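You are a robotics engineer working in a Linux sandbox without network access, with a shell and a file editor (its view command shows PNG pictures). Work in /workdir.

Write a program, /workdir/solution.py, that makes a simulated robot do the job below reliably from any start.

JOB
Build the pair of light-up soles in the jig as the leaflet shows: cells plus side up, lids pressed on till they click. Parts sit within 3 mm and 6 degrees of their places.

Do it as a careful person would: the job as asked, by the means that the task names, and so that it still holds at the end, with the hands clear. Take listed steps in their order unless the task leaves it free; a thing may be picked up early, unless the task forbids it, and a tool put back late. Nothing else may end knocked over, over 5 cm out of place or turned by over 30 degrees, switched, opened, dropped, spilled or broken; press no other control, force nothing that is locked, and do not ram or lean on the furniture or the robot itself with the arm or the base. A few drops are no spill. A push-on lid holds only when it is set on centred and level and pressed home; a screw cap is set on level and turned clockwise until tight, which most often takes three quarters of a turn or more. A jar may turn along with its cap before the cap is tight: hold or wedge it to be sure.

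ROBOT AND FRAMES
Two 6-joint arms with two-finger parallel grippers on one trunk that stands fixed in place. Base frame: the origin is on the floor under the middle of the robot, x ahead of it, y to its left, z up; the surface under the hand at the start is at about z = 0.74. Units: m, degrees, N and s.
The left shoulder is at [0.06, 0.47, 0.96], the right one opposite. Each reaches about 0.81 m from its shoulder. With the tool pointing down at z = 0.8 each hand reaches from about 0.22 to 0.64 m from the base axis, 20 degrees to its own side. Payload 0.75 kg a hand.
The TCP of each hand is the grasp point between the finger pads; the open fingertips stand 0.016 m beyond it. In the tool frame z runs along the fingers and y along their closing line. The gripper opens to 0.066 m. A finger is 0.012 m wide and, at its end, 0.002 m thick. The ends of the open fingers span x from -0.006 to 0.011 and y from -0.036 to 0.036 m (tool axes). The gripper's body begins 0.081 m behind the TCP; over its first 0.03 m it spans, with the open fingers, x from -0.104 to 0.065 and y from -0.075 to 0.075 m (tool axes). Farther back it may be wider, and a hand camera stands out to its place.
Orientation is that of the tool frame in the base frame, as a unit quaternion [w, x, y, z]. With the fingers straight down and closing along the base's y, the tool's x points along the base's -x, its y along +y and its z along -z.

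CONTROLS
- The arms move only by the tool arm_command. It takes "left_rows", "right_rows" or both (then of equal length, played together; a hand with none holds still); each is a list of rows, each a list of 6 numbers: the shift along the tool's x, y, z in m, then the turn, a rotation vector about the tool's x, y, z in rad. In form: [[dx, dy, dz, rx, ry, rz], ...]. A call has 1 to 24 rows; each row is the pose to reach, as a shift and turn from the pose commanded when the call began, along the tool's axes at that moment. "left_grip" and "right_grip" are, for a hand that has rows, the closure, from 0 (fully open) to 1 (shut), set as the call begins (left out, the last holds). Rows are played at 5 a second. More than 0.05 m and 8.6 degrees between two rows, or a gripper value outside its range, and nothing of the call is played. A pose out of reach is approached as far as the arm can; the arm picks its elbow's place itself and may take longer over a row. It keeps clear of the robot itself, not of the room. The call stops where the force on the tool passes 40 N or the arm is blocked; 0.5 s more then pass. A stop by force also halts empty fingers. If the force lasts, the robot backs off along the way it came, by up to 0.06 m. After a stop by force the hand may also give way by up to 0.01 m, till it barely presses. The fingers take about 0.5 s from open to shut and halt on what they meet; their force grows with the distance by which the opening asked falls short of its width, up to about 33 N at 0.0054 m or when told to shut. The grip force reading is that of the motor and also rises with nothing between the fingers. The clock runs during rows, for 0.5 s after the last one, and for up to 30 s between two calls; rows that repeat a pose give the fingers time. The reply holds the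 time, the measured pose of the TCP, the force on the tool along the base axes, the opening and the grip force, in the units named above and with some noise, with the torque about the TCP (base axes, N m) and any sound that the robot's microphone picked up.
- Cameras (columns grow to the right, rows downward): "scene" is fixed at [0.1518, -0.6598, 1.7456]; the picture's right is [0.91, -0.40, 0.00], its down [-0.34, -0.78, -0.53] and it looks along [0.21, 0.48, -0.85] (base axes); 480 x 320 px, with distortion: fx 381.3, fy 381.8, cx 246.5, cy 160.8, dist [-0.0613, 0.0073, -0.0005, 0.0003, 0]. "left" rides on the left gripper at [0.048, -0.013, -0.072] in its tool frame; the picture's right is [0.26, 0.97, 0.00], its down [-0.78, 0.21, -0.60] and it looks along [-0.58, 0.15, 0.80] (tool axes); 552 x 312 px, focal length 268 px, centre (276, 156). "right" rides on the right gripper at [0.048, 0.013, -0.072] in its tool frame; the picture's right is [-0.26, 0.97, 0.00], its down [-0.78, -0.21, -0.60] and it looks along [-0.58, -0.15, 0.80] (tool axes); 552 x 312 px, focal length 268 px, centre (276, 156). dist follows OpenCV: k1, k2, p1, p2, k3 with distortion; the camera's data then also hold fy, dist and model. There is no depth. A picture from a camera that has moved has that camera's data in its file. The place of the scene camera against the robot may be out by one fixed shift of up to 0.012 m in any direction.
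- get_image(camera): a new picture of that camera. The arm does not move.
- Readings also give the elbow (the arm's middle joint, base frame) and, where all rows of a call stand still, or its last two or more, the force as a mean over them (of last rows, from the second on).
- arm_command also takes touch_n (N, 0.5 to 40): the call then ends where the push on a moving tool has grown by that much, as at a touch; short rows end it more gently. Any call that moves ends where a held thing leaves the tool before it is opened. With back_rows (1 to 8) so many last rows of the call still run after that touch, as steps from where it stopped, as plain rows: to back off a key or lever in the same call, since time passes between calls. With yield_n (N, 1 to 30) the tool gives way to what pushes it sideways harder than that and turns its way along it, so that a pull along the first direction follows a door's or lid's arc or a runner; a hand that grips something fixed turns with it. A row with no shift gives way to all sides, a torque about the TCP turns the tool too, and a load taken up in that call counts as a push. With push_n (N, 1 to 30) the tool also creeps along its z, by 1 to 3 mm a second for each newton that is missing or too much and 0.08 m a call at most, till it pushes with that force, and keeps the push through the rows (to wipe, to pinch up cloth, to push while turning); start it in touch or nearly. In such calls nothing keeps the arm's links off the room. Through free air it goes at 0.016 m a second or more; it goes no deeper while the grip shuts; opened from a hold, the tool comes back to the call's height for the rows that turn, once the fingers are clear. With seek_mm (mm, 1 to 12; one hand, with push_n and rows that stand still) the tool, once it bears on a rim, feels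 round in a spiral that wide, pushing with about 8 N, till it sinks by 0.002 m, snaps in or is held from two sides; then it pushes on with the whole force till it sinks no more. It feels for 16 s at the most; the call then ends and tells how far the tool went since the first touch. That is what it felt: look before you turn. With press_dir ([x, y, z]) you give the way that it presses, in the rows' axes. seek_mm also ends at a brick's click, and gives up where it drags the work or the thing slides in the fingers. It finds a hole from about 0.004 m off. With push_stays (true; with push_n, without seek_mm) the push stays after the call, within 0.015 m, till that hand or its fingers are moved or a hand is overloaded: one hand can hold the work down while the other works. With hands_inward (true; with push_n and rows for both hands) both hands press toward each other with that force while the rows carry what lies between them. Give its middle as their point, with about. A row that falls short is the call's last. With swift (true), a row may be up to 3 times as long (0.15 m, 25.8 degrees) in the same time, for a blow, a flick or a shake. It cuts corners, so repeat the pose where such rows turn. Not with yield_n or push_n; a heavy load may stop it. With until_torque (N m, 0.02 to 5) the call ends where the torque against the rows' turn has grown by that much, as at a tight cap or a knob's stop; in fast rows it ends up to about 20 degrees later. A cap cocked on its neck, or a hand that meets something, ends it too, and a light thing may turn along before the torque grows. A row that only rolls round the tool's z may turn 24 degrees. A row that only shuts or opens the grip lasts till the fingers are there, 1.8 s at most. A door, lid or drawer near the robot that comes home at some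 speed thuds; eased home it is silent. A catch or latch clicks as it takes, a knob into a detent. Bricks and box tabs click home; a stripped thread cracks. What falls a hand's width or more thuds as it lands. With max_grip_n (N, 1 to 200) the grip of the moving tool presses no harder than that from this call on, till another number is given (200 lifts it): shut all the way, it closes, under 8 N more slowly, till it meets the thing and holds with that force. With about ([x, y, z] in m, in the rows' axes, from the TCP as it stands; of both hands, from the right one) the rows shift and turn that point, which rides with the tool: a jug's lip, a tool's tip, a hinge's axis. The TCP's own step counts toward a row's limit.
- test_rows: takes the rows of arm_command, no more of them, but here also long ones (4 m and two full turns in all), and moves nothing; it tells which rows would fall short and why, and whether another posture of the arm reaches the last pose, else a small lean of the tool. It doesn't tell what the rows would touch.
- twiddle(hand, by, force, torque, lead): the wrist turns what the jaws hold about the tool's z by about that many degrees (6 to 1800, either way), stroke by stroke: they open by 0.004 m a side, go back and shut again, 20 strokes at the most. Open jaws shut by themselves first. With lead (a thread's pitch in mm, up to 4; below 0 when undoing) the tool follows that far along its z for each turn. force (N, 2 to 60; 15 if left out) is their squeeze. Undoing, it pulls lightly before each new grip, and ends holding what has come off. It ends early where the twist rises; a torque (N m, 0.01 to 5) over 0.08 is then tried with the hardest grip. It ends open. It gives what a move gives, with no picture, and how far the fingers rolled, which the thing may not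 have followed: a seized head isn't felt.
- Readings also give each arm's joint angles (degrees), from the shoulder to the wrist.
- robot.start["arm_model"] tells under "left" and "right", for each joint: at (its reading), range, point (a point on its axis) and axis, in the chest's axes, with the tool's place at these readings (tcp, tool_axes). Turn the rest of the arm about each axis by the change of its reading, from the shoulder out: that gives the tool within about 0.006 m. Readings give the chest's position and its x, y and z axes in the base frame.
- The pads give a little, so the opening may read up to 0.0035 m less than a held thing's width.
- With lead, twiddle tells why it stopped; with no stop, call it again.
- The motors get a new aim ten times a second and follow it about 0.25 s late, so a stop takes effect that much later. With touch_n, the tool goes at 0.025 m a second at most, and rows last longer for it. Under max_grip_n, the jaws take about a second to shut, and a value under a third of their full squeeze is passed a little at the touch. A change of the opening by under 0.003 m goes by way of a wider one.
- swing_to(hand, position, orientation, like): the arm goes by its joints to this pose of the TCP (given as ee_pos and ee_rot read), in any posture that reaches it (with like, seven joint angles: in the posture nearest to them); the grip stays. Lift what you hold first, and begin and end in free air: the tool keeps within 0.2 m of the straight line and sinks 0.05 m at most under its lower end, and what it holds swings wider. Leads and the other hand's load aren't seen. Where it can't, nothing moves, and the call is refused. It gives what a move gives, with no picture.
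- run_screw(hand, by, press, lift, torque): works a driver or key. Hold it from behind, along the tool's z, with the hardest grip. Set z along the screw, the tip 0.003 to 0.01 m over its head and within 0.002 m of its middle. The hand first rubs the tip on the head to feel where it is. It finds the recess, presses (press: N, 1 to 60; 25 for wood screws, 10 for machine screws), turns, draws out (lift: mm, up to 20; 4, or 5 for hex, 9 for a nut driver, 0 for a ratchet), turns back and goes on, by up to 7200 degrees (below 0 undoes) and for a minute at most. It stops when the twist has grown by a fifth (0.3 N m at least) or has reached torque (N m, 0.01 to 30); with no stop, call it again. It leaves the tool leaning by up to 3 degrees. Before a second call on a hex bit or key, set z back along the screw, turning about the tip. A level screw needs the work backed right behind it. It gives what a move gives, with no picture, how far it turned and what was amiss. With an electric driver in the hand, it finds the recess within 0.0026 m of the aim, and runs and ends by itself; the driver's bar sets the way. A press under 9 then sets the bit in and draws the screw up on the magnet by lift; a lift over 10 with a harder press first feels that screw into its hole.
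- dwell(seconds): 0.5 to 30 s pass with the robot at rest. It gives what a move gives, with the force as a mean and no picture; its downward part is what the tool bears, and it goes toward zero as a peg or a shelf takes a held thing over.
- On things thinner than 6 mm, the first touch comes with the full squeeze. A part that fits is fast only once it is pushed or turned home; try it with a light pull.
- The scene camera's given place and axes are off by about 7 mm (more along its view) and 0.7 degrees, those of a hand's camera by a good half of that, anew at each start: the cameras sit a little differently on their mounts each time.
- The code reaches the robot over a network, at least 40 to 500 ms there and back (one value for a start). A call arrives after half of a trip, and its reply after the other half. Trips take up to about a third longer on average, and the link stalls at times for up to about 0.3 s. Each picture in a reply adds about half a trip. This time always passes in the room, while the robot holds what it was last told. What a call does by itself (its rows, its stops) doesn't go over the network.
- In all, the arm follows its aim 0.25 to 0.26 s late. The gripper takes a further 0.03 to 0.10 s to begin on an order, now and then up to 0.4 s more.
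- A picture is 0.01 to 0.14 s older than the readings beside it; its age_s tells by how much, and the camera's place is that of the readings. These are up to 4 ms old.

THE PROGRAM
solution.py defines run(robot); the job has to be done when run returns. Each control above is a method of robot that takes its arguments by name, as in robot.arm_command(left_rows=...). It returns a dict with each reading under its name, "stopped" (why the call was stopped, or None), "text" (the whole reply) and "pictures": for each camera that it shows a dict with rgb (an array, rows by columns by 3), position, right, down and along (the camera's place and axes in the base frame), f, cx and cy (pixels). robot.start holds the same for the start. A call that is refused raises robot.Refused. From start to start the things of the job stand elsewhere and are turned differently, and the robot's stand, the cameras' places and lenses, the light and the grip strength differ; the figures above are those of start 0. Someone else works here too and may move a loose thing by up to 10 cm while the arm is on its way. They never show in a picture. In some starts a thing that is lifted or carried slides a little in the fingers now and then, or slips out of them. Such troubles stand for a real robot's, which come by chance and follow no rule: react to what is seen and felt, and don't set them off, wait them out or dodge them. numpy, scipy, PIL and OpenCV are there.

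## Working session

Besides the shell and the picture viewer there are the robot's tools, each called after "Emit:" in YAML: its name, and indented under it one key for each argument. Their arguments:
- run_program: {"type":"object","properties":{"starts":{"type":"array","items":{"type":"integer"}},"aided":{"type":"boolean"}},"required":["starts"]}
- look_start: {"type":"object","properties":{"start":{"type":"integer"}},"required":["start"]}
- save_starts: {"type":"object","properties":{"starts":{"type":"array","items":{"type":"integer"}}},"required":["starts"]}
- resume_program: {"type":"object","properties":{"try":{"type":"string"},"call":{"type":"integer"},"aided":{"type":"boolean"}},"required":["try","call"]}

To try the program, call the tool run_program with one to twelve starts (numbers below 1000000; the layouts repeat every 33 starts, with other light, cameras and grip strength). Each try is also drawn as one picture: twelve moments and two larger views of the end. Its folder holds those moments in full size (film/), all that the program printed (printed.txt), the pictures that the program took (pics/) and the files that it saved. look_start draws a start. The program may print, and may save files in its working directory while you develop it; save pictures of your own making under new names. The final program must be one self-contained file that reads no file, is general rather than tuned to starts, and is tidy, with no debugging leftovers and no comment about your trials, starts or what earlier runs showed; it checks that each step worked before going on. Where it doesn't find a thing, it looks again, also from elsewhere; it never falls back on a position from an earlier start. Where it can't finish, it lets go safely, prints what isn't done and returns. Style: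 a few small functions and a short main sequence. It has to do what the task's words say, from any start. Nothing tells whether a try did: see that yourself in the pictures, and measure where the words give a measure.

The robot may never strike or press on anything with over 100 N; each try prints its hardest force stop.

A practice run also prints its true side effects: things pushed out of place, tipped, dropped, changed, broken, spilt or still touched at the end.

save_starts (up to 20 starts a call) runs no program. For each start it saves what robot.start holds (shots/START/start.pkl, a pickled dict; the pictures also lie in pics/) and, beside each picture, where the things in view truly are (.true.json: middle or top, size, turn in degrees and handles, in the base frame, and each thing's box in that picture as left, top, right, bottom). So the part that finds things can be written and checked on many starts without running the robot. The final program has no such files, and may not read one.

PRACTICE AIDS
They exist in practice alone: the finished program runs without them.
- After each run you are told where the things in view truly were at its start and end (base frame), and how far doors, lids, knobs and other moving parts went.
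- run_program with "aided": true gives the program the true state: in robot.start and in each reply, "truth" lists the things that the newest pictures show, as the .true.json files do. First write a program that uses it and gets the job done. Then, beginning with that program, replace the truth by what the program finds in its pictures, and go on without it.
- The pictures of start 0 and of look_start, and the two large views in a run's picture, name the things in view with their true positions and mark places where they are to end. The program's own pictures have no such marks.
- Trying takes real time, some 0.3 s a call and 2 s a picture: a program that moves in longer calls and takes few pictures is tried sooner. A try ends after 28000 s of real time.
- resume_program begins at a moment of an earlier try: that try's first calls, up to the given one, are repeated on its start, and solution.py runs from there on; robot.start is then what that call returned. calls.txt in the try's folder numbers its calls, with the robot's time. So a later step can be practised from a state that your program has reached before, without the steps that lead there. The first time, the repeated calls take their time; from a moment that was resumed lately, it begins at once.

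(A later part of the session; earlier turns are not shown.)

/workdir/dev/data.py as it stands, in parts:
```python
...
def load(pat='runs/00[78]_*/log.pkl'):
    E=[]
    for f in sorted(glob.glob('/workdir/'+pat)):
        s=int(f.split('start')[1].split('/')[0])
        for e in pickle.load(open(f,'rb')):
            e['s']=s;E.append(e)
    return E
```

```bash
cd /workdir && cat dev/src/b_see.py
```

```text
# ---------------------------------------------------------------- pictures

MAT = np.array([115.0, 133.0, 148.0])


class View:
    """One picture of a hand camera, white-balanced on the mat, with the fingers masked."""

    def __init__(self, picture, mount, width):
        self.f, self.centre = picture["f"], np.array([picture["cx"], picture["cy"]]) - 0.5
        self.rgb = np.array(picture["rgb"], np.float32)
        self.size = np.array(self.rgb.shape[1::-1])
        self.camera, self.arm = None, None
        self.fingers = self.mask([carry(inv(mount), finger(piece, sign, width))
                                  for sign in (1, -1) for piece in FINGER_PIECES], 4)
        soft = cv2.GaussianBlur(self.rgb, (0, 0), 1) + 8
        chroma = np.log(soft / MAT)
        like_mat = (np.ptp(chroma, axis=2) < 0.17) & (abs(chroma[..., 1]) < 0.5) & ~self.fingers
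        gain = (MAT + 8) / np.median(soft[like_mat], axis=0) if like_mat.mean() > 0.1 else np.ones(3)
        self.rgb *= np.float32(gain)
        soft *= np.float32(gain)
        self.light = soft[..., 1]
        self.red, self.blue = np.log(soft[..., 0] / self.light), np.log(soft[..., 2] / self.light)
        self.grey = (abs(self.red) < 0.13) & (abs(self.blue) < 0.12) & (self.blue - self.red < 0.12)
        self.mat = (abs(self.red + 0.16) < 0.1) & (abs(self.blue - 0.11) < 0.08) & ~self.grey & ~self.fingers

    def pixels(self, points):
        return self.f * points[..., :2] / np.maximum(points[..., 2:], 3) + self.centre

    def on_plane(self, pixels, z):
        rays = np.c_[(pixels - self.centre) / self.f, np.ones(len(pixels))] @ self.camera[:3, :3].T
        return self.camera[:2, 3] + rays[:, :2] * ((z - self.camera[2, 3]) / np.minimum(rays[:, 2], -1e-3))[:, None]

    def mask(self, bodies, margin):
        mask = np.zeros(self.rgb.shape[:2], np.uint8)
        for points in bodies:
            if points[:, 2].min() > -25:
                cv2.fillConvexPoly(mask, cv2.convexHull(self.pixels(points).round().astype(np.int32)), 1)
        return cv2.dilate(mask, np.ones((2 * margin + 1,) * 2, np.uint8)) > 0

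    def shows(self, pixels, hidden):
        at = np.clip(pixels, 0, self.size - 1).round().astype(int)
        return ((pixels > 3) & (pixels < self.size - 4)).all(-1) & ~hidden[at[..., 1], at[..., 0]]

    def sample(self, pixels):
        return cv2.remap(self.rgb, np.float32(pixels), None, cv2.INTER_CUBIC, borderMode=cv2.BORDER_REPLICATE)

    def edges(self, pixels, across, tint, reach):
        """Offsets along `across` to the nearest strong fall of the tint, and how strong that is."""
        steps = np.arange(-reach - 1.5, reach + 1.6, 0.5)
        line, along = pixels[:, None] + steps[:, None] * across[:, None], across[:, None, ::-1] * [1, -1]
        colours = sum(self.sample(line + k * along) for k in (-1, 0, 1)) / 3
        fall = (colours[:, :-4] - colours[:, 4:] + colours[:, 1:-3] - colours[:, 3:-1]) / 3
        strength = norm(fall, axis=2) * (fall @ tint >= 0)
        middle = strength[:, 1:-1]
        peaks = np.sqrt(middle) * (middle >= strength[:, :-2]) * (middle > strength[:, 2:])
        best = (peaks * np.exp(-(steps[3:-3] / reach) ** 2)).argmax(1)
        a, b, c = (strength[np.arange(len(best)), best + k] for k in range(3))
        shift = np.clip(0.25 * (a - c) / np.minimum(a - 2 * b + c, -1e-6), -0.5, 0.5)
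        return steps[3:-3][best] + shift, b * (peaks.max(1) > 0)

    def patches(self, kind):
        """Masks of the pixels that have the colour of this kind of part."""
        red, blue, light, grey = self.red, self.blue, self.light, self.grey
        return {
            "jig": lambda: [grey & (light < 105), grey & (light < 135)],
            "outsole": lambda: [(red > 0.3) & (blue < -0.25 * red)],
            "midsole": lambda: [grey & (light > 170), grey & (light > 205)],
            "toe cushion": lambda: [(blue < -0.35) & (abs(red - 0.1) < 0.2)],
            "ball cushion": lambda: [(blue - red > 0.47) & (blue > 0.14)],
            "shank": lambda: [(grey & (light < 130)) | (light < 60)],
            "heel light": lambda: [(red < -0.05) & (blue < -0.02) & (red + blue < -0.17)],
            "lid": lambda: [(red > 0.22) & (blue > -0.3 * red)],
            "cell": lambda: [grey],
            "cell rest": lambda: [grey],
        }[kind]()


def fit(view, shape, T, spread, start=None, hidden=None, groups=(0, 1, 2), reaches=(6, 4, 2.5, 2)):
    """Fits a shape's edges to a picture. T (in the camera's frame) and the covariance `spread` are what is known.

    Returns the twist from T to the fitted pose, its covariance, the share of edges found and their number.
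    """
    hidden = view.fingers if hidden is None else hidden
    known = inv(np.pad(spread, (0, 1)) + np.diag([1e-4] * 3 + [1e-9] * 3 + [0.3 ** 2]))
    d = np.zeros(7) if start is None else np.r_[twist(inv(T) @ start), 0]
    for reach in reaches:
        M = T @ untwist(d[:6])
        points, outward = carry(M, shape.points), shape.normals @ M[:3, :3].T
        pixels = view.pixels(points)
        facing = -np.sum(points * outward, 1) / norm(points, axis=1)
        wall = facing * (shape.height - shape.foot) * view.f / points[:, 2].clip(3)
        use = view.shows(pixels, hidden) & (points[:, 2] > 30) & np.isin(shape.group, groups)
        use &= (shape.group != 1) | (wall > 3)
        if shape.tint.max() < 0:
            use &= (shape.group != 0) | (wall < 1)
        if use.sum() < 12:
            return d[:6], spread, 0.0, 0
        points, outward, pixels = points[use], outward[use], pixels[use]
        along = view.pixels(points + 0.1 * np.cross(M[:3, 2], outward)) - pixels
        across = along[:, ::-1] * [-1, 1] / norm(along, axis=1)[:, None]
        offset, strength = view.edges(pixels, across, shape.tint, reach)
        slope = np.c_[across, -np.sum(across * points[:, :2], 1) / points[:, 2]] * view.f / points[:, 2:] @ M[:3, :3]
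        J = np.c_[slope, np.cross(shape.points[use], slope), np.ones(len(slope))]
        trust = np.clip((strength - 2) / 10, 0, 1) * np.minimum(1, 2.5 * shape.step * norm(along, axis=1))
        trust *= np.where(shape.group[use] == 1, 0.3, 1)
        step = np.r_[np.zeros(6), d[6]]
        for scale in (0.7, 0.4, 0.3, 0.3):
            weight = trust / (1 + ((offset - J @ step) / (scale * reach)) ** 2) ** 2 / (0.4 * reach) ** 2
            H = known + J.T @ (J * weight[:, None])
            step = np.linalg.solve(H, J.T @ (weight * offset) - known @ np.r_[d[:6], 0])
        d = np.r_[twist(untwist(d[:6]) @ untwist(step[:6])), step[6]]
    found = np.exp(-((offset - J @ step) / 0.9) ** 2) * (strength > 4)
    return d[:6], inv(H)[:6, :6], np.average(found, weights=np.where(shape.group[use] == 1, 0.3, 1)), len(found)


def blobs(view, kind, z):
    """Outlines, laid on the plane where they belong, of the patches that have a part's colour and size."""
    shape = SHAPES[1][kind]
    area = cv2.contourArea(np.float32((shape.holes[0] if kind == "jig" else shape.rim)))
    masks = [cv2.morphologyEx(np.uint8(m & ~view.fingers), cv2.MORPH_OPEN, np.ones((3, 3), np.uint8)) for m in view.patches(kind)]
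    near_fingers = cv2.dilate(np.uint8(view.fingers), np.ones((5, 5), np.uint8)) > 0
    for contour in [c for mask in masks for c in cv2.findContours(mask, cv2.RETR_CCOMP, cv2.CHAIN_APPROX_NONE)[0]]:
        if len(contour) < 24 or cv2.contourArea(contour, oriented=True) > 0:
            continue
        pixels = gaussian_filter1d(contour[:, 0].astype(float), 1.5, axis=0, mode="wrap")
        top = view.on_plane(pixels, z + shape.height)
        toward = view.camera[:2, 3] - top
        steep = norm(toward, axis=1).max() < 1.7 * (view.camera[2, 3] - z)
        if steep and 0.35 < cv2.contourArea(np.float32(top)) / area < 2.8:
            outward = normals(top)
            if kind not in ("jig", "midsole"):
                near = np.sum(outward * toward, 1) > 0
                top[near] = view.on_plane(pixels[near], z + shape.foot)
            use = np.flatnonzero(view.shows(pixels, near_fingers))
            around = (pixels - 5 * normals(pixels))[use]
            on_mat = kind == "jig" or z > TABLE + 1 or np.sum(view.shows(around, ~view.mat)) > 0.5 * len(use)
            if len(use) > 0.55 * len(pixels) and on_mat:
                use = use[::max(1, len(use) // 50)]
                yield top[use] @ [1, 1j], outward[use] @ [1, 1j]


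def alignments(rim, points, outward, count):
    """The best ways (misfit, place, yaw) to lay an outline on points, which are given as complex numbers."""
    tree, model, model_out = cKDTree(rim), rim @ [1, 1j], normals(rim) @ [1, 1j]
    slack = 1.5 + np.ptp(rim) / 45

    def nearest(place, turn):
        local = (points - place[:, None]) / turn[:, None]
        gaps, index = tree.query(np.stack([local.real, local.imag], -1))
        return np.minimum(gaps / slack / 2, 1).mean(1), model[index], 1 / (1 + (gaps / slack) ** 2)

    seeds = np.arange(3) * len(points) // 3
    turn = (outward[seeds, None] / model_out[::2]).ravel()
    place = (points[seeds, None] - turn.reshape(3, -1) * model[::2]).ravel()
    for keep in (30, 30, 20, 20, 14, 14, 14, 14, 14, 14):
        misfit, near, weight = nearest(place, turn)
        best = np.argsort(misfit)[:keep]
        misfit, near, weight = misfit[best], near[best], weight[best] / weight[best].sum(1)[:, None]
        here, there = weight @ points, np.sum(weight * near, 1)
        turn = np.exp(1j * np.angle(np.sum(weight * (points - here[:, None]) * np.conj(near - there[:, None]), 1)))
        place = here - turn * there
    found = []
    for m, p, t in zip(misfit, place, turn):
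        if m < 0.55 and all(abs(np.angle(t) - yaw + np.pi) % (2 * np.pi) - np.pi > 0.4 or abs(t - np.exp(1j * yaw)) > 0.4
                            for _, _, yaw in found):
            found.append((m, p, np.angle(t)))
    return found[:count]


def coloured(view, kind, shape, T):
    """The share of a ring just inside a part's outline that has the part's colour."""
    ring = grown(shape.holes[0], -8) if kind == "jig" else grown(shape.rim, -1.6)
    pixels = view.pixels(carry(inv(view.camera) @ T, at_height(ring, shape.height)))
    other = view.fingers | ~np.any(view.patches(kind), axis=0)
    return view.shows(pixels, other).sum() / max(1, view.shows(pixels, view.fingers).sum())


def mark_match(view, M, shape, strokes):
    """How well dark strokes show in the middle of a part's top."""
    grid = np.stack(np.meshgrid(*[np.arange(-7.5, 7.6, 0.5)] * 2), -1).reshape(-1, 2)
    patch = view.sample(view.pixels(carry(M, at_height(grid, shape.height))).reshape(31, 31, 2)).sum(2)
    mark = np.zeros((25, 25), np.uint8)
    cv2.polylines(mark, [np.int32(np.round((np.array(s) * 2 + 12) * 8)) for s in strokes], False, 255, 2, cv2.LINE_AA, 3)
    return cv2.matchTemplate(-patch, cv2.GaussianBlur(np.float32(mark), (0, 0), 1), cv2.TM_CCOEFF_NORMED).max()


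def fit_mount(views, mount, width):
    """Where the camera truly sits, from the outline of the open fingers in pictures with differing backgrounds."""
    view = views[0]
    view.rgb = np.max([v.rgb for v in views], axis=0)
    grey = cv2.GaussianBlur(view.rgb.mean(2).clip(50, 100), (0, 0), 1.5)
    ends = np.array([finger(FINGER_EDGE, sign, width) for sign in (1, -1)])
    ways = np.repeat(np.diff(ends, axis=1).reshape(-1, 3), 12, 0)
    points = np.repeat(ends[:, :3].reshape(-1, 3), 12, 0) + np.tile(np.linspace(0.12, 0.88, 12), 6)[:, None] * ways
    points, ways = carry(inv(mount), points), ways @ mount[:3, :3]
    along = view.pixels(points + 0.01 * ways) - view.pixels(points)
    across = along[:, ::-1] * [-1, 1] * np.repeat([1, -1], 36)[:, None] / norm(along, axis=1)[:, None]
    shifts = np.mgrid[-10:10.1:0.8, -10:10.1:0.8, -24:24.1:1.5].reshape(3, -1).T
    pixels = view.pixels(points + shifts[:, None])
    outside, inside = (cv2.remap(grey, np.float32(pixels + k * across), None, cv2.INTER_LINEAR) for k in (2.5, -2.5))
    M = pose(shifts[np.argmax((outside - inside).sum(1))])
    known = np.diag(1 / np.r_[8, 8, 8, rad([0.3, 0.3, 0.3])] ** 2)
    for reach in (4, 3, 2, 2):
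        P = carry(M, points)
        offset, strength = view.edges(view.pixels(P), across, -np.ones(3), reach)
        slope = np.c_[across, -np.sum(across * P[:, :2], 1) / P[:, 2]] * view.f / P[:, 2:]
        J, weight = np.c_[slope, np.cross(P, slope)], (strength > 6) / (1 + (3 * offset / reach) ** 2)
        M = untwist(np.linalg.solve(known + J.T @ (J * weight[:, None]), J.T @ (weight * offset) - known @ twist(M))) @ M
    return mount @ inv(M), np.mean((abs(offset) < 0.7) & (strength > 6))
```

```bash
cd /workdir && cat dev/src/c_world.py dev/src/d_plan.py
```

```text
# ---------------------------------------------------------------- what is known of the room and the arms

ARM_DOUBT = np.r_[rad([1, 0.5, 1.3, 2.2, 2.5, 2.6]), 0.6, 0.6, 1, rad([0.35, 0.35, 0.2])]
ARM_DRIFT = np.r_[rad([0.01, 0.01, 0.02, 0.03, 0.03, 0.03]), np.zeros(6)]
PICTURE_DOUBT = np.r_[0.4, 0.4, 0.4, rad([0.1, 0.1, 0.1])]
LYING = np.r_[40, 40, 0.15, 0.002, 0.002, 0.5]


class Thing:
    def __init__(self, kind, side, T):
        self.kind, self.side, self.T = kind, side, T
        self.slot, self.seat, self.score, self.done = None, None, 0.0, False

    @property
    def shape(self):
        return SHAPES[self.side][self.kind]

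    @property
    def top(self):
        return (self.T @ pose(self.shape.height * Z))[:3, 3]


class World:
    """A Kalman filter over the arms' reading errors, the newest picture's own error and the things' poses."""

    def __init__(self):
        self.errors = np.zeros(30)
        self.P = np.diag(np.r_[ARM_DOUBT, ARM_DOUBT, PICTURE_DOUBT] ** 2)
        self.things = []

    @staticmethod
    def slots(side):
        return np.arange(12) + (0 if side > 0 else 12)

    def hand(self, side, q, errors=None):
        e = self.errors[self.slots(side)] if errors is None else errors
        return forward(side, q + e[..., :6]) @ pose(e[..., 6:9], e[..., 9:])

    def joints(self, side, T):
        e = self.errors[self.slots(side)]
        return inverse(side, T @ inv(untwist(e[6:]))) - e[:6]

    def reset(self, slot, doubt):
        self.P[slot], self.P[:, slot] = 0, 0
        self.P[slot, slot] = doubt ** 2

    def put(self, thing, T, doubt=LYING):
        """Enters a thing, or forgets all that was known of its place."""
        if thing.slot is None:
            thing.slot, self.P = len(self.P) + np.arange(6), np.pad(self.P, (0, 6))
        if thing not in self.things:
            self.things.append(thing)
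        thing.T = T
        self.reset(thing.slot, doubt)

    def loosen(self, thing, by):
        self.P[thing.slot, thing.slot] += np.r_[by, by, 0, 0, 0, by / thing.shape.radius] ** 2

    def begin(self, view, arm, q):
        """Makes this the newest picture."""
        self.errors[24:] = 0
        self.reset(np.arange(24, 30), PICTURE_DOUBT)
        slots = self.slots(arm.side)
        self.P[slots, slots] += ARM_DRIFT ** 2
        hands = self.hand(arm.side, q, self.errors[slots] + 1e-4 * np.eye(13, 12))
        view.slopes = np.c_[np.array([twist(inv(hands[12]) @ T) for T in hands[:12]]).T / 1e-4, np.eye(6)]
        view.arm, view.q = arm, q
        self.locate(view)

    def locate(self, view):
        view.hand = self.hand(view.arm.side, view.q) @ untwist(self.errors[24:])
        view.camera = view.hand @ view.arm.mount

    def slopes(self, view, T, slot=None):
        """How the pose at which the camera sees a thing changes with the filter's state."""
        H = np.zeros((6, len(self.P)))
        H[:, np.r_[self.slots(view.arm.side), 24:30]] = -adjoint(inv(T) @ view.hand) @ view.slopes
        if slot is not None:
            H[:, slot] = np.eye(6)
        return H

    def trial(self, view, shape, T, doubt=LYING, **options):
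        """Fits a shape near the pose T without learning from it. Returns the pose, the share found and the count."""
        H = self.slopes(view, T)
        d, _, share, count = fit(view, shape, inv(view.camera) @ T, H @ self.P @ H.T + np.diag(doubt ** 2), **options)
        return T @ untwist(d), share, count

    def hidden(self, view, thing):
        """What the fingers, their load and the things at least as high as this one hide."""
        seats, seat = [thing], thing.seat
        while seat:
            seats, seat = seats + [seat], seat.seat
        bodies = [carry(inv(view.camera) @ t.T, t.shape.hull) for t in self.things
                  if t not in seats and t.top[2] > thing.top[2] - 5 and t.kind != "jig"
                  and norm(t.top - thing.top) < t.shape.radius + thing.shape.radius + 20]
        if view.arm.load:
            bodies.append(carry(inv(view.arm.mount) @ view.arm.hold, view.arm.load.shape.hull))
        return view.fingers | view.mask(bodies, 3)

    def observe(self, view, thing, start=None, least=0.55, **options):
        """Learns from a thing's edges in the newest picture. Tells whether it was seen where it could be."""
        H = self.slopes(view, thing.T, thing.slot)
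        spread, seen = H @ self.P @ H.T, inv(view.camera)
        options.setdefault("groups", (0, 2) if thing.seat else (0, 1, 2))
        d, after, share, count = fit(view, thing.shape, seen @ thing.T, spread, None if start is None else seen @ start,
                                     self.hidden(view, thing), **options)
        surprise = d @ np.linalg.solve(spread, d)
        if share < least or count < min(60, 0.4 * len(thing.shape.rim)) or surprise > 40:
            return False
        gain = self.P @ H.T @ inv(spread)
        change = gain @ d
        self.P -= gain @ (spread - after) @ gain.T
        self.P = (self.P + self.P.T) / 2
        self.errors += change[:30]
        for t in self.things:
            t.T = t.T @ untwist(change[t.slot])
        self.locate(view)
        return True

    def sightings(self, view, kind, z=TABLE):
        """The parts of a kind that lie flat in the picture, as (score, side, pose)."""
        taken = []
        for points, outward in list(blobs(view, kind, z)):
            options = []
            if any(abs(points.mean() - at) < 0.5 * SHAPES[1][kind].radius for at in taken):
                continue
            for side in (1, -1) if kind in HANDED + ("jig",) else (1,):
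                shape = SHAPES[side][kind]
                count = 2 if kind in HANDED else 1
                options += [(m, side, p, yaw) for m, p, yaw in
                            alignments(shape.holes[0] if kind == "jig" else shape.rim, points, outward, count)]
            found = []
            for misfit, side, place, yaw in sorted(options, key=lambda o: o[0]):
                if misfit < min(o[0] for o in options) + 0.12:
                    side = 1 if kind == "jig" else side
                    shape = SHAPES[side][kind]
                    T, score, count = self.trial(view, shape, pose((place.real, place.imag, z), yaw * Z),
                                                 reaches=(8, 6, 4, 2.5, 2))
                    if score > 0.55 and count > 0.5 * len(shape.rim) and coloured(view, kind, shape, T) > 0.7:
                        if "cushion" in kind:
                            score += mark_match(view, inv(view.camera) @ T, shape, LETTERS[side])
                        found.append((score, side, T))
            if found:
                best = max(found, key=lambda f: f[0])
                taken += [best[2][:2, 3] @ [1, 1j]] * int(best[0] > 0.75)
                yield best


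# ---------------------------------------------------------------- room to move, grasps and routes

CELL = 2.5
GRID = np.stack(np.meshgrid(np.arange(0, 1000, CELL), np.arange(-850, 850, CELL), indexing="ij"), -1)
STAND_FRONT, STAND_TOP = 183, 835
DOWN = spin(Y, np.pi)
BODY = np.array([(x, y, z) for x in (-104, -50, 0, 65) for y in (-75, 0, 75) for z in (-81, -125)] +
                [(x, y, z) for x in (30, 66) for y in (-35, 35) for z in (-62,)] +
                [(x, y, z) for x in (-50, 50) for y in (-50, 50) for z in (-200,)], float)
FINGER_SKIN = np.array([(8, 0, 16), (-2, 0, 16), (8, 3, 15), (-2, 3, 15), (11, 8, 3), (-7, 8, 3), (14, 15, -12),
                        (-12, 15, -12), (24, 27, -36), (-20, 27, -36), (24, 4, -36), (-20, 4, -36)], float)
# Where the fingers may close on a left part: x, y, direction in degrees, width, depth below the top.
CHORDS = {
    "outsole": [(-1.1, -32, 2, 62.2, 8)],
    "midsole": [(-0.9, -27, 2, 55.2, 6.5)],
    "toe cushion": [(2.2, 1.8, 102.6, 30.2, 5)],
    "ball cushion": [(0, 0, 102.6, 27.1, 5), (0, 0, 2, 52.4, 5)],
    "shank": [(0, 0, 0, 16, 3), (0, 0, 90, 39.8, 3)],
    "heel light": [(0, 0, 0, 30.8, 6), (0, 0, 90, 36.8, 6)],
    "cell": [(0, 0, angle, 20, 2.6) for angle in range(0, 180, 20)],
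    "lid": [(0, 0, angle, 26, 3.8) for angle in range(0, 180, 20)],
}
TURNS = {"shank": (0, 180), "heel light": (0, 180), "cell": range(0, 360, 20), "lid": range(0, 360, 20)}


class Grasp:
    """A pose of the hand in a part's frame, leaning about the line along which the fingers close."""

    def __init__(self, thing, chord, flip, lean):
        x, y, angle, self.width, self.depth = chord
        turn = spin(Z, rad(angle * thing.side + flip - 90)) @ spin(Y, rad(lean)) @ DOWN
        corners = carry(turn, FINGER_EDGE[1:3] * [1, 0, 1])
        share = np.clip(0.5 + (lean - 6) / 50, 0.15, 0.85)
        touch = np.r_[(corners[0] + share * (corners[1] - corners[0]))[:2], corners[:, 2].min()]
        self.T = pose(np.array([x * thing.side, y, thing.shape.height - self.depth]) - touch) @ turn
        self.lean, self.opening = lean, min(OPEN, self.width + 16)
        self.cost = ((lean - 6) / 20) ** 2 * (1 if lean > 0 else 1.3)


def grasps(thing):
    return [Grasp(thing, chord, flip, lean) for chord in CHORDS[thing.kind] for flip in (0, 180)
            for lean in range(-36, 37, 6)]


def skin(width):
    return np.vstack([finger(FINGER_SKIN, sign, width) for sign in (1, -1)])


def lookup(grid, points):
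    at = np.clip(np.round((points[..., :2] - GRID[0, 0]) / CELL), 0, np.array(grid.shape) - 1).astype(int)
    return grid[at[..., 0], at[..., 1]]


def footprint(thing, margin=0.0):
    mask = np.zeros(GRID.shape[:2], np.uint8)
    for z in (0, thing.shape.height):
        at = (carry(thing.T, at_height(grown(thing.shape.rim, margin), z))[:, :2] - GRID[0, 0]) / CELL
        cv2.fillPoly(mask, [np.int32(at[:, ::-1].round())], 1)
    return mask > 0


def disc(radius):
    return cv2.getStructuringElement(cv2.MORPH_ELLIPSE, (2 * int(radius / CELL) + 1,) * 2)


class Room:
    """Heights of what the hand must stay above, and where the mat is free."""

    def __init__(self, world):
        self.world = world
        self.mat = np.zeros(GRID.shape[:2], bool)
        self.fixed = np.where(GRID[..., 0] > 610, 1010.0, TABLE + 40)

    def note(self, view):
        points = carry(inv(view.camera), at_height(GRID.reshape(-1, 2), TABLE))
        self.mat |= (view.shows(view.pixels(points), ~view.mat) & (points[:, 2] > 50)).reshape(self.mat.shape)

    def settle(self, jig):
        """Whatever is neither mat nor a part, beside or behind the jig, counts as tall."""
        for thing in self.world.things:
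            self.mat |= footprint(thing, 20)
        self.mat = cv2.morphologyEx(np.uint8(self.mat), cv2.MORPH_CLOSE, disc(25)) > 0
        beyond = GRID[..., 0] - jig.T[0, 3]
        depth = cv2.distanceTransform(np.uint8(~self.mat & (beyond > 130)), cv2.DIST_L2, 3) * CELL
        self.fixed = TABLE + np.where(depth > 0, np.minimum(70 + 1.8 * depth, 275), 0)

    def heights(self, skip=None):
        """Two maps: a close one for the fingers and a wide one for the rest of the hand."""
        close = np.where(GRID[..., 0] < STAND_FRONT, STAND_TOP, self.fixed).astype(np.float32)
        for thing in self.world.things:
            if thing is not skip:
                close = np.where(footprint(thing, 1), np.maximum(close, np.float32(thing.top[2])), close)
        return close, cv2.dilate(close, disc(8))

    def free_spots(self, thing):
        """Poses on the mat where a part can be put down with room around it."""
        free = cv2.erode(np.uint8(self.mat & (self.heights(thing)[0] < TABLE + 1)), disc(16))
        x, y, yaw = np.mgrid[230:700:22, -450:451:30, 0:360:360 if thing.kind in ("cell", "lid") else 20].reshape(3, -1)
        spots = pose(np.c_[x, y, np.full(len(x), TABLE)], np.outer(rad(yaw), Z))
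        return spots[lookup(free, carry(spots, at_height(np.r_[thing.shape.rim[::4], [[0, 0]]], 0))).all(1)]


def clearance(heights, T, points):
    points = carry(T, points)
    return (points[..., 2] - lookup(heights, points)).min(-1)


def strain(world, side, heights, T, width, sink=0.0):
    """How awkward hand poses are, with the way down to them; infinite where they can't be taken."""
    margin = np.minimum(joint_margin(world.joints(side, T)), joint_margin(world.joints(side, raised(T, 45))))
    cost, reached = np.full(margin.shape, np.inf), margin > 0
    room = np.minimum(clearance(heights[1], T[reached], BODY) - 6, clearance(heights[0], T[reached], skin(width)) + sink)
    cost[reached] = np.where(room > 0, 0.6 * np.exp(-margin[reached] / rad(8)), np.inf)
    return cost


def route(room, thing, goal, banned=()):
    """The cheapest way to get a part to its goal: legs of (side, grasp, pose to put it down at, whether that is the goal)."""
    world, heights, options = room.world, room.heights(thing), grasps(thing)
    goals = goal @ spin(Z, rad(np.array(TURNS.get(thing.kind, (0,)), float)))
    starts, ends = {}, {}
    for side in (1, -1):
        for g in options:
            starts[side, g] = g.cost + strain(world, side, heights, (thing.T @ g.T)[None], g.opening, 1.5)[0]
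            costs = g.cost + strain(world, side, heights, goals @ g.T, g.width + 4, 8)
            ends[side, g] = costs.min(), goals[costs.argmin()]
    total, key = min(((0.3 * starts[k] + ends[k][0], k) for k in starts), key=lambda o: o[0])
    best = [(*key, ends[key][1], True)]
    if total > 2.5:
        spots = room.free_spots(thing)
        turns = goals[:, None] if thing.kind in ("cell", "lid") else None

        def at_spots(costs):
            keys = sorted((k for k in costs if costs[k] < np.inf), key=costs.get)
            keys = [k for side in (1, -1) for k in [k for k in keys if k[0] == side][:14]]
            table = np.array([costs[side, g] + 0.5 * strain(world, side, heights, spots @ g.T, g.opening, 1.5)
                              for side, g in keys] + [np.full(len(spots), np.inf)])
            return table.min(0), [keys[i] if keys else None for i in table.argmin(0)]

        first, givers = at_spots({k: 0.5 * c for k, c in starts.items()})
        second, takers = at_spots({k: 1.3 * c[0] for k, c in ends.items()})
        costs = 1.2 + first + second + norm(spots[:, :2, 3] - goal[:2, 3], axis=1) / 2000
        if len(spots) and costs.min() < total:
            i = costs.argmin()
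            total, best = costs[i], [(*givers[i], spots[i], False), (*takers[i], ends[takers[i]][1], True)]
    return (best if total < np.inf else []), total
```

```bash
cd /workdir && cat solution.py dev/t1.py dev/data.py dev/show.py dev/mont.py dev/jigs.py dev/ctrl.py dev/lib0.py; python3 -c "
import pickle
t=pickle.load(open('dev/truth.pkl','rb'))
for x in t[0]: print(x)
print(pickle.load(open('dev/jigs.pkl','rb')))"
```

```text
import sys; sys.path.insert(0,'/workdir/dev')
from lib0 import *
import pickle
def both(robot,arms,Q,**k):
    a={}
    for h,A in arms.items():
        W=[fk(h,q) for q in Q[h]]
        a[h+'_rows']=[list(np.r_[A.R.T@(p-A.p),Rot.from_matrix(A.R.T@R).as_rotvec()]) for p,R in W];A.p,A.R=W[-1]
    o=robot.arm_command(**a,**k)
    if o['stopped']: print(o['stopped'])
    return {h:meas(o,h) for h in arms}
def run(robot):
    rng=np.random.default_rng(1)
    arms={h:Arm(robot,h) for h in ('left','right')};log=[];SG=dict(left=1,right=-1)
    HY=np.radians([.2,.6,.4,.3,.3,.3])
    for ip,(p,yaw,lean) in enumerate((([0.42,0.14,0.84],0,12),([0.57,0.14,0.84],-30,25))):
        P={h:np.array(p)*[1,SG[h],1] for h in arms};R={h:ori(yaw*SG[h],lean) for h in arms}
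        for h,A in arms.items(): jmove(A,P[h]+[0,0,.03],R[h])
        for rep in range(7):
            for m in ('fast','slow','dith','dith2','low'):
                d=np.r_[rng.uniform(-.002,.002,2),0]
                q=lambda h,z:ik(h,P[h]+d+[0,0,z],R[h])
                both(robot,arms,{h:[q(h,.03)]*2 for h in arms})
                if m=='fast': Q={h:[q(h,0)]*3 for h in arms}
                if m=='slow': Q={h:[q(h,z) for z in np.r_[.02,.012,np.linspace(.008,0,9),0,0]] for h in arms}
                if m=='low': Q={h:[q(h,z) for z in np.r_[.015,0,0,0,0,0,0,0,0,0,0,0,0]] for h in arms}
                if m=='dith': Q={h:[q(h,.01),q(h,0)]+[q(h,0)+HY*a for a in(-1.5,1.3,-1.1,1,-.9,.8,-.7,.5,0,0)] for h in arms}
                if m=='dith2': Q={h:[q(h,.01),q(h,0)]+[q(h,0)+HY*a for a in(-1.5,-1.5,1.2,1.2,-.9,-.9,.6,.6,0,0)] for h in arms}
                r=both(robot,arms,Q)
                for h in arms: log.append((ip,m,h,(r[h][0]-P[h]-d)*1000,np.degrees(ik(h,*r[h])-q(h,0))))
        for h,A in arms.items(): jmove(A,P[h]+[0,0,.03],R[h])
    st=[]
    for j in (1,2,4):
        q0={h:ik(h,A.p,A.R) for h,A in arms.items()}
        for a in np.r_[np.arange(0,1.7,.2),np.arange(1.4,-.1,-.2)]:
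            r=both(robot,arms,{h:[q0[h]+np.eye(6)[j]*np.radians(a)]*2 for h in arms})
            st.append((j,a,{h:np.degrees(ik(h,*r[h])-q0[h]) for h in arms}))
    pickle.dump((log,st),open('servo.pkl','wb'))
import sys;sys.path.insert(0,'dev')
from sol import *;from data import *;import time
np.set_printoptions(precision=2,suppress=True,linewidth=200)
E=load();G,M=pickle.load(open('dev/fing.pkl','rb'))
class A: load=None
NAME={'coin cell':'cell rest','cell lid':'lid'}
def arms(s):
    out={}
    for h,side in(('left',1),('right',-1)):
        a=A();a.side=side;m=given_mount(side);L=[e for e in E if e['s']==s and e['h']==h][:4]
        a.mount,q=fit_mount([View(e['pic'],m,66) for e in L],m,66);out[h]=a
        print(s,h,round(q,2),(a.mount-m)[:3,3],np.degrees(twist(inv(m)@a.mount)[3:]),M[s,h][:3]+[.5,0,-2.6])
    return out
def mkview(w,a,e):
    v=View(e['pic'],a.mount,66);w.begin(v,a,inverse(a.side,picture_pose(e['pic'])@inv(given_mount(a.side))));return v
def draw(v,shape,T,im,col=(0,255,0)):
    for p in v.pixels(carry(inv(v.camera)@T,shape.points[shape.group!=1])): cv2.circle(im,tuple((p*16).astype(int)),6,col,-1,cv2.LINE_AA,4)
if __name__=='__main__':
  for s in map(int,sys.argv[1:]):
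    ar=arms(s);w=World();t0=time.time();ims=[]
    for i,e in enumerate(E):
        if e['s']!=s: continue
        v=mkview(w,ar[e['h']],e);msg='';im=e['pic']['rgb'][...,::-1].copy()
        for kind in('jig','outsole','midsole','toe cushion','ball cushion','heel light','lid','shank','cell rest'):
            for sc,side,T in w.sightings(v,kind):
                old=[t for t in w.things if t.kind==kind and norm(t.T[:2,3]-T[:2,3])<50]
                if old:
                    t=old[0]
                    if kind in('lid','cell rest'): T=T@spin(Z,yaw_of(t.T)-yaw_of(T))
                    if kind in('shank','heel light') and T[:2,0]@t.T[:2,0]<0: T=T@spin(Z,np.pi)
                if not old or side!=t.side or T[:2,0]@t.T[:2,0]<0.9:
                    if old: w.things.remove(t);msg+='!!'
                    t=Thing(kind,side,T);w.put(t,level(T,TABLE))
                ok=w.observe(v,t,T,reaches=(3,2));draw(v,t.shape,t.T,im,(0,255,0) if ok else (0,0,255))
                msg+=f' {kind}{"LR"[side<0]}:{sc:.2f}{"" if ok else "X"}'
        print(i,e['name'],'|',msg);cv2.putText(im,str(i),(3,15),0,.6,(0,255,255),2);ims.append(im)
    print('time',time.time()-t0,np.degrees(w.errors[:6]),w.errors[6:9],np.degrees(w.errors[12:18]),w.errors[18:21])
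    TT=[t for e in E if e['s']==s for t in e['truth']]
    for t in w.things:
        n=min(TT,key=lambda o:norm(np.array(o['centre'][:2])*1000-t.T[:2,3]))
        print(t.kind,t.side,n['name'],t.T[:3,3]-np.r_[np.array(n['centre'][:2])*1000,740],round((np.degrees(yaw_of(t.T))-n['yaw']+180)%360-180,1))
    pickle.dump(ims,open(f'v/ims{s}.pkl','wb'))
import pickle,glob,numpy as np
def load(pat='runs/00[78]_*/log.pkl'):
    E=[]
    for f in sorted(glob.glob('/workdir/'+pat)):
        s=int(f.split('start')[1].split('/')[0])
        for e in pickle.load(open(f,'rb')):
            e['s']=s;E.append(e)
    return E
import sys,pickle,cv2,numpy as np
ims=pickle.load(open(f'v/ims{sys.argv[1]}.pkl','rb'));b=int(sys.argv[2]);L=[ims[int(i)-b] for i in sys.argv[3:]]
while len(L)%3:L.append(L[0]*0)
cv2.imwrite('v/a.png',np.vstack([np.hstack(L[i:i+3]) for i in range(0,len(L),3)]))
import cv2,numpy as np,glob,sys,os
def mont(files,out,cols=3,scale=1,rot=True):
    ims=[]
    for x in files:
        im=cv2.imread(x)
        if rot and 'scene' not in x: im=im[::-1,::-1].copy()
        if 'scene' in x: im=cv2.resize(im,(552,312))
        if scale!=1: im=cv2.resize(im,None,fx=scale,fy=scale,interpolation=cv2.INTER_CUBIC)
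        cv2.putText(im,os.path.basename(x)[:-4],(4,14),0,0.5,(0,255,255),1)
        ims.append(im)
    while len(ims)%cols: ims.append(ims[0]*0)
    cv2.imwrite(out,np.vstack([np.hstack(ims[i:i+cols]) for i in range(0,len(ims),cols)]))
if __name__=='__main__':
    d=sys.argv[1];a,b=int(sys.argv[2]),int(sys.argv[3]);cols=int(sys.argv[4]) if len(sys.argv)>4 else 3
    sc=float(sys.argv[5]) if len(sys.argv)>5 else 1
    f=sorted(glob.glob(d+'/pics/*.png'),key=lambda x:int(os.path.basename(x).split('_')[0]))
    print(len(f))
    mont(f[a:b],sys.argv[6] if len(sys.argv)>6 else '/workdir/v/a.png',cols,sc)
import sys;sys.path.insert(0,'dev')
from sol import *;from top import *
J={}
for s in range(33):
    d=pickle.load(open(f'shots/{s}/start.pkl','rb'));sc={}
    for k in('scene','left','right'):
        c=d['pictures'][k];im=cv2.GaussianBlur(c['rgb'].astype('f'),(0,0),1)+8;ch=np.log(im[...,2]/im[...,0])
        def val(P):
            uv,dd=proj(c,P/1000);ok=(uv[:,0]>0)&(uv[:,1]>0)&(uv[:,0]<im.shape[1]-1)&(uv[:,1]<im.shape[0]-1)&(dd>0);uv=uv[ok].astype(int)
            v=ch[uv[:,1],uv[:,0]];return v[(im[uv[:,1],uv[:,0]].max(1)>75)&(v>-0.4)]
        g=np.mgrid[-100:101:8,-100:101:8].reshape(2,-1).T
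        allv=val(at_height(np.mgrid[250:650:8,-400:500:8].reshape(2,-1).T,745));m=np.percentile(allv,70) if len(allv) else 0
        for x in(335,385,435,485,535,585):
            for y in range(-125,226,50):
                v=val(at_height(g+[x,y],752));sc[x,y]=sc.get((x,y),0)+np.sum(np.where(v<m-0.11,1,-2))*(1.5 if k=='scene' else 1)
    J[s]=max(sc,key=sc.get)
print(J);pickle.dump(J,open('dev/jigs.pkl','wb'))
import sys;sys.path.insert(0,'dev')
from edge import *;import pickle
from scipy.spatial import cKDTree
from scipy.optimize import least_squares
from scipy.interpolate import CubicSpline
st=pickle.load(open('dev/st2.pkl','rb'));S=st['S']
def spl(C,n=1500):
    Q=np.vstack([C,C[:1]]);s=np.r_[0,np.cumsum(np.linalg.norm(np.diff(Q,axis=0),axis=1))]
    return CubicSpline(s,Q,bc_type='periodic')(np.linspace(0,s[-1],n,endpoint=False))
def dist(P,Q):
    N=normals(Q);j=cKDTree(Q).query(P)[1];return np.sum((P-Q[j])*N[j],1)
def compact(P,n):
    D=spl(P,400);C=P.copy()
    while len(C)>n:
        if len(C)>80: C=C[::2];continue
        e=[abs(dist(D,spl(np.delete(C,i,0),600))).max()+abs(dist(D,spl(np.delete(C,i,0),600))).mean()*5 for i in range(len(C))];C=np.delete(C,np.argmin(e),0)
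    C=least_squares(lambda x:np.r_[dist(D,spl(x.reshape(-1,2))),0.03*(x-C.ravel())],C.ravel(),max_nfev=30).x.reshape(-1,2).round(1)
    print(abs(dist(D,spl(C))).max(),[tuple(map(float,c)) for c in C])
compact(S['mid'],14)
for k,n in(('toeP',13),('ballP',17)):
    c=((S[k].min(0)+S[k].max(0))/2).round(1);print(c);compact(S[k]-c,n)
for k in('shankP','heelP'):
    c=(S[k].min(0)+S[k].max(0))/2;x=least_squares(lambda x:dist(S[k],rrect(*x[:3],1000,x[3:])),np.r_[np.ptp(S[k],axis=0),4,c],diff_step=1e-3);print(k,x.x,abs(x.fun).max())
import numpy as np, os, sys, time
from scipy.spatial.transform import Rotation as Rot
def quat(q): return Rot.from_quat([q[1],q[2],q[3],q[0]]).as_matrix()
def wxyz(R):
    q=Rot.from_matrix(R).as_quat(); return [float(q[3]),float(q[0]),float(q[1]),float(q[2])]
DOWN=np.diag([-1.,1,-1])
def ori(yaw,lean): return Rot.from_euler('z',yaw,degrees=True).as_matrix()@Rot.from_euler('y',-lean,degrees=True).as_matrix()@DOWN
class Arm:
    def __init__(s,robot,h):
        s.r=robot;s.h=h;s.p=np.array(robot.start[h+'_ee_pos']);s.R=quat(robot.start[h+'_ee_rot'])
    def go(s,p,R,grip=None,hold=2,**k):
        p=np.array(p,float)
        d=s.R.T@(p-s.p); rv=Rot.from_matrix(s.R.T@R).as_rotvec()
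        n=int(max(1,np.ceil(np.linalg.norm(d)/0.04),np.ceil(np.linalg.norm(rv)/0.145)))
        rows=[list(np.r_[d,rv]*min(1,(i+1)/n)) for i in range(min(24,n+hold))]
        a={s.h+'_rows':rows}
        if grip is not None:a[s.h+'_grip']=grip
        o=s.r.arm_command(**a,**k); s.p=p;s.R=R
        print(s.h,'cmd',p.round(4),'err',(np.array(o[s.h+'_ee_pos'])-p).round(4),np.degrees(Rot.from_matrix(quat(o[s.h+'_ee_rot'])@R.T).as_rotvec()).round(2),o['stopped'],o['time'],o[s.h+'_wrist_force'],o[s.h+'_joint angles'])
        s.o=o
        return o
    def campose(s,pos,yaw,lean):
        R=ori(yaw,lean); c=np.array([0.048,-0.013 if s.h=='left' else 0.013,-0.072])
        return np.array(pos)-R@c,R
    def aim(s,target,dist,yaw,lean,off=(0,0)):
        R=ori(yaw,lean); sg=1 if s.h=='left' else -1
        c=np.array([0.048,-0.013*sg,-0.072]); a=np.array([-0.58,0.15*sg,0.8]);dn=np.array([-0.78,0.21*sg,-0.6])
        v=a+dn*off[1]; v/=np.linalg.norm(v)
        return np.array(target)-R@(c+dist*v),R

def Rz(a): c,s=np.cos(a),np.sin(a); return np.array([[c,-s,0],[s,c,0],[0,0,1.]])
def Ry(a): c,s=np.cos(a),np.sin(a); return np.array([[c,0,s],[0,1,0],[-s,0,c]])
L1,L2,L3,OFF=0.3058,0.3,0.1997,np.radians(11.22)
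def fk(h,q):
    "q: heading, shoulder, elbow, roll, pitch, roll (rad)"
    S=np.array([0.06,0.47 if h=='left' else -0.47,0.96])
    A=Rz(q[0]); e=S+A@Ry(q[1]+OFF)@[0,0,L1]; F=A@Ry(q[1]+q[2]); w=e+F@[0,0,L2]
    R=F@Rz(q[3])@Ry(q[4])@Rz(q[5])
    return w+R[:,2]*L3,R
def ik(h,p,R):
    S=np.array([0.06,0.47 if h=='left' else -0.47,0.96])
    w=p-R[:,2]*L3-S; d=np.linalg.norm(w); a=np.arctan2(w[1],w[0])
    if d>L1+L2: return None
    up=np.arctan2(np.hypot(w[0],w[1]),w[2])-np.arccos((L1*L1+d*d-L2*L2)/(2*L1*d))
    fo=up+np.arccos((d*d-L1*L1-L2*L2)/(2*L1*L2))
    M=(Rz(a)@Ry(fo)).T@R
    return np.array([a,up-OFF,fo-up+OFF,np.arctan2(M[1,2],M[0,2]),np.arccos(M[2,2]),np.arctan2(M[2,1],-M[2,0])])
def meas(o,h): return np.array(o[h+'_ee_pos']),quat(o[h+'_ee_rot'])
LO=np.radians([-170,-100,20,-170,8,-170]);HI=np.radians([170,68,170,170,120,170])
def okq(q): return q is not None and (q>LO).all() and (q<HI).all()
def jmove(A,p,R,grip=None,hold=2):
    "joint-space move"
    q0=ik(A.h,A.p,A.R);q1=ik(A.h,np.array(p),R)
    n=1
    while True:
        W=[fk(A.h,q0+(q1-q0)*i/n) for i in range(n+1)]
        if all(np.linalg.norm(a[0]-b[0])<0.048 and Rot.from_matrix(a[1].T@b[1]).magnitude()<0.148 for a,b in zip(W,W[1:])):break
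        n+=1
    W=W[1:]+[W[-1]]*hold
    for i in range(0,len(W),24):
        rows=[list(np.r_[A.R.T@(a-A.p),Rot.from_matrix(A.R.T@b).as_rotvec()]) for a,b in W[i:i+24]]
        a={A.h+'_rows':rows}
        if grip is not None:a[A.h+'_grip']=grip
        o=A.r.arm_command(**a);A.p,A.R=W[i:i+24][-1]
        if o['stopped'] or 'short' in o['text']: print(o['stopped'],[l for l in o['text'].split('\n') if 'short' in l]); A.p,A.R=meas(o,A.h)
    A.o=o
    return o
def hand(head,lean,spin):
    "lean toward heading; spin about tool z"
    return ori(head,lean)@Rz(np.radians(spin))
def aimR(h,target,dist,R,off=(0,0)):
    sg=1 if h=='left' else -1
    c=np.array([0.048,-0.013*sg,-0.072]); a=np.array([-0.58,0.15*sg,0.8]);dn=np.array([-0.78,0.21*sg,-0.6]);rt=np.array([0.26*sg,0.97,0])
    v=a+dn*off[1]+rt*off[0]; v/=np.linalg.norm(v)
    return np.array(target)-R@(c+dist*v)
{'name': 'left outsole', 'centre': [0.465, 0.182, 0.747], 'size': [0.078, 0.194, 0.014], 'yaw': -90.0, 'tilt': 0, 'foot_top_z': [0.74, 0.754], 'box': [291, 63, 374, 179]}
{'name': 'left midsole', 'centre': [0.501, -0.494, 0.749], 'size': [0.071, 0.187, 0.018], 'yaw': -65.0, 'tilt': 0, 'foot_top_z': [0.74, 0.758]}
{'name': 'left ball cushion', 'centre': [0.269, 0.222, 0.744], 'size': [0.053, 0.036, 0.009], 'yaw': -178.0, 'tilt': 0, 'foot_top_z': [0.74, 0.749], 'box': [417, 0, 448, 21]}
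{'name': 'left toe cushion', 'centre': [0.273, -0.359, 0.744], 'size': [0.049, 0.035, 0.009], 'yaw': 76.0, 'tilt': 0, 'foot_top_z': [0.74, 0.749]}
{'name': 'shank', 'centre': [0.317, 0.162, 0.744], 'size': [0.016, 0.04, 0.009], 'yaw': 167.0, 'tilt': 0, 'foot_top_z': [0.74, 0.749], 'box': [350, 2, 384, 34]}
{'name': 'heel light', 'centre': [0.594, 0.402, 0.748], 'size': [0.031, 0.037, 0.017], 'yaw': -67.0, 'tilt': 0, 'foot_top_z': [0.74, 0.757], 'box': [408, 205, 417, 218]}
{'name': 'coin cell', 'centre': [0.404, 0.41, 0.758], 'size': [0.02, 0.02, 0.003], 'yaw': -89.0, 'tilt': 0, 'foot_top_z': [0.756, 0.759], 'box': [480, 134, 495, 146]}
{'name': 'right outsole', 'centre': [0.402, -0.23, 0.747], 'size': [0.078, 0.194, 0.014], 'yaw': 101.0, 'tilt': 0, 'foot_top_z': [0.74, 0.754], 'box': [0, 0, 54, 69]}
{'name': 'right midsole', 'centre': [0.511, 0.298, 0.749], 'size': [0.071, 0.186, 0.018], 'yaw': -84.0, 'tilt': 0, 'foot_top_z': [0.74, 0.758], 'box': [349, 119, 422, 213]}
{'name': 'right ball cushion', 'centre': [0.253, -0.224, 0.744], 'size': [0.053, 0.036, 0.009], 'yaw': 128.0, 'tilt': 0, 'foot_top_z': [0.74, 0.749]}
{'name': 'right toe cushion', 'centre': [0.195, 0.112, 0.744], 'size': [0.049, 0.035, 0.009], 'yaw': -46.0, 'tilt': 0, 'foot_top_z': [0.74, 0.749]}
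{'name': 'shank', 'centre': [0.196, -0.287, 0.744], 'size': [0.016, 0.04, 0.009], 'yaw': 109.0, 'tilt': 0, 'foot_top_z': [0.74, 0.749]}
{'name': 'heel light', 'centre': [0.363, -0.333, 0.748], 'size': [0.031, 0.037, 0.017], 'yaw': -26.0, 'tilt': 0, 'foot_top_z': [0.74, 0.757]}
{'name': 'coin cell', 'centre': [0.568, -0.368, 0.758], 'size': [0.02, 0.02, 0.003], 'yaw': -127.0, 'tilt': 0, 'foot_top_z': [0.756, 0.759]}
{'name': 'cell lid', 'centre': [0.279, 0.414, 0.745], 'size': [0.026, 0.026, 0.01], 'yaw': -20.0, 'tilt': 0, 'foot_top_z': [0.74, 0.749], 'box': [546, 51, 552, 67]}
{'name': 'cell lid', 'centre': [0.571, -0.095, 0.745], 'size': [0.026, 0.026, 0.01], 'yaw': -63.0, 'tilt': 0, 'foot_top_z': [0.74, 0.749]}
{0: (385, -25), 1: (435, 125), 2: (435, -75), 3: (535, 175), 4: (435, -75), 5: (435, 125), 6: (485, 75), 7: (485, 75), 8: (485, 25), 9: (435, 25), 10: (535, 25), 11: (435, 25), 12: (485, 75), 13: (485, -25), 14: (435, 25), 15: (435, -75), 16: (485, -25), 17: (435, 25), 18: (435, 25), 19: (485, 25), 20: (435, 75), 21: (435, -25), 22: (485, 175), 23: (485, -25), 24: (435, 75), 25: (485, 75), 26: (435, -25), 27: (485, -25), 28: (435, 125), 29: (435, 75), 30: (435, 25), 31: (485, 75), 32: (485, -25)}
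```

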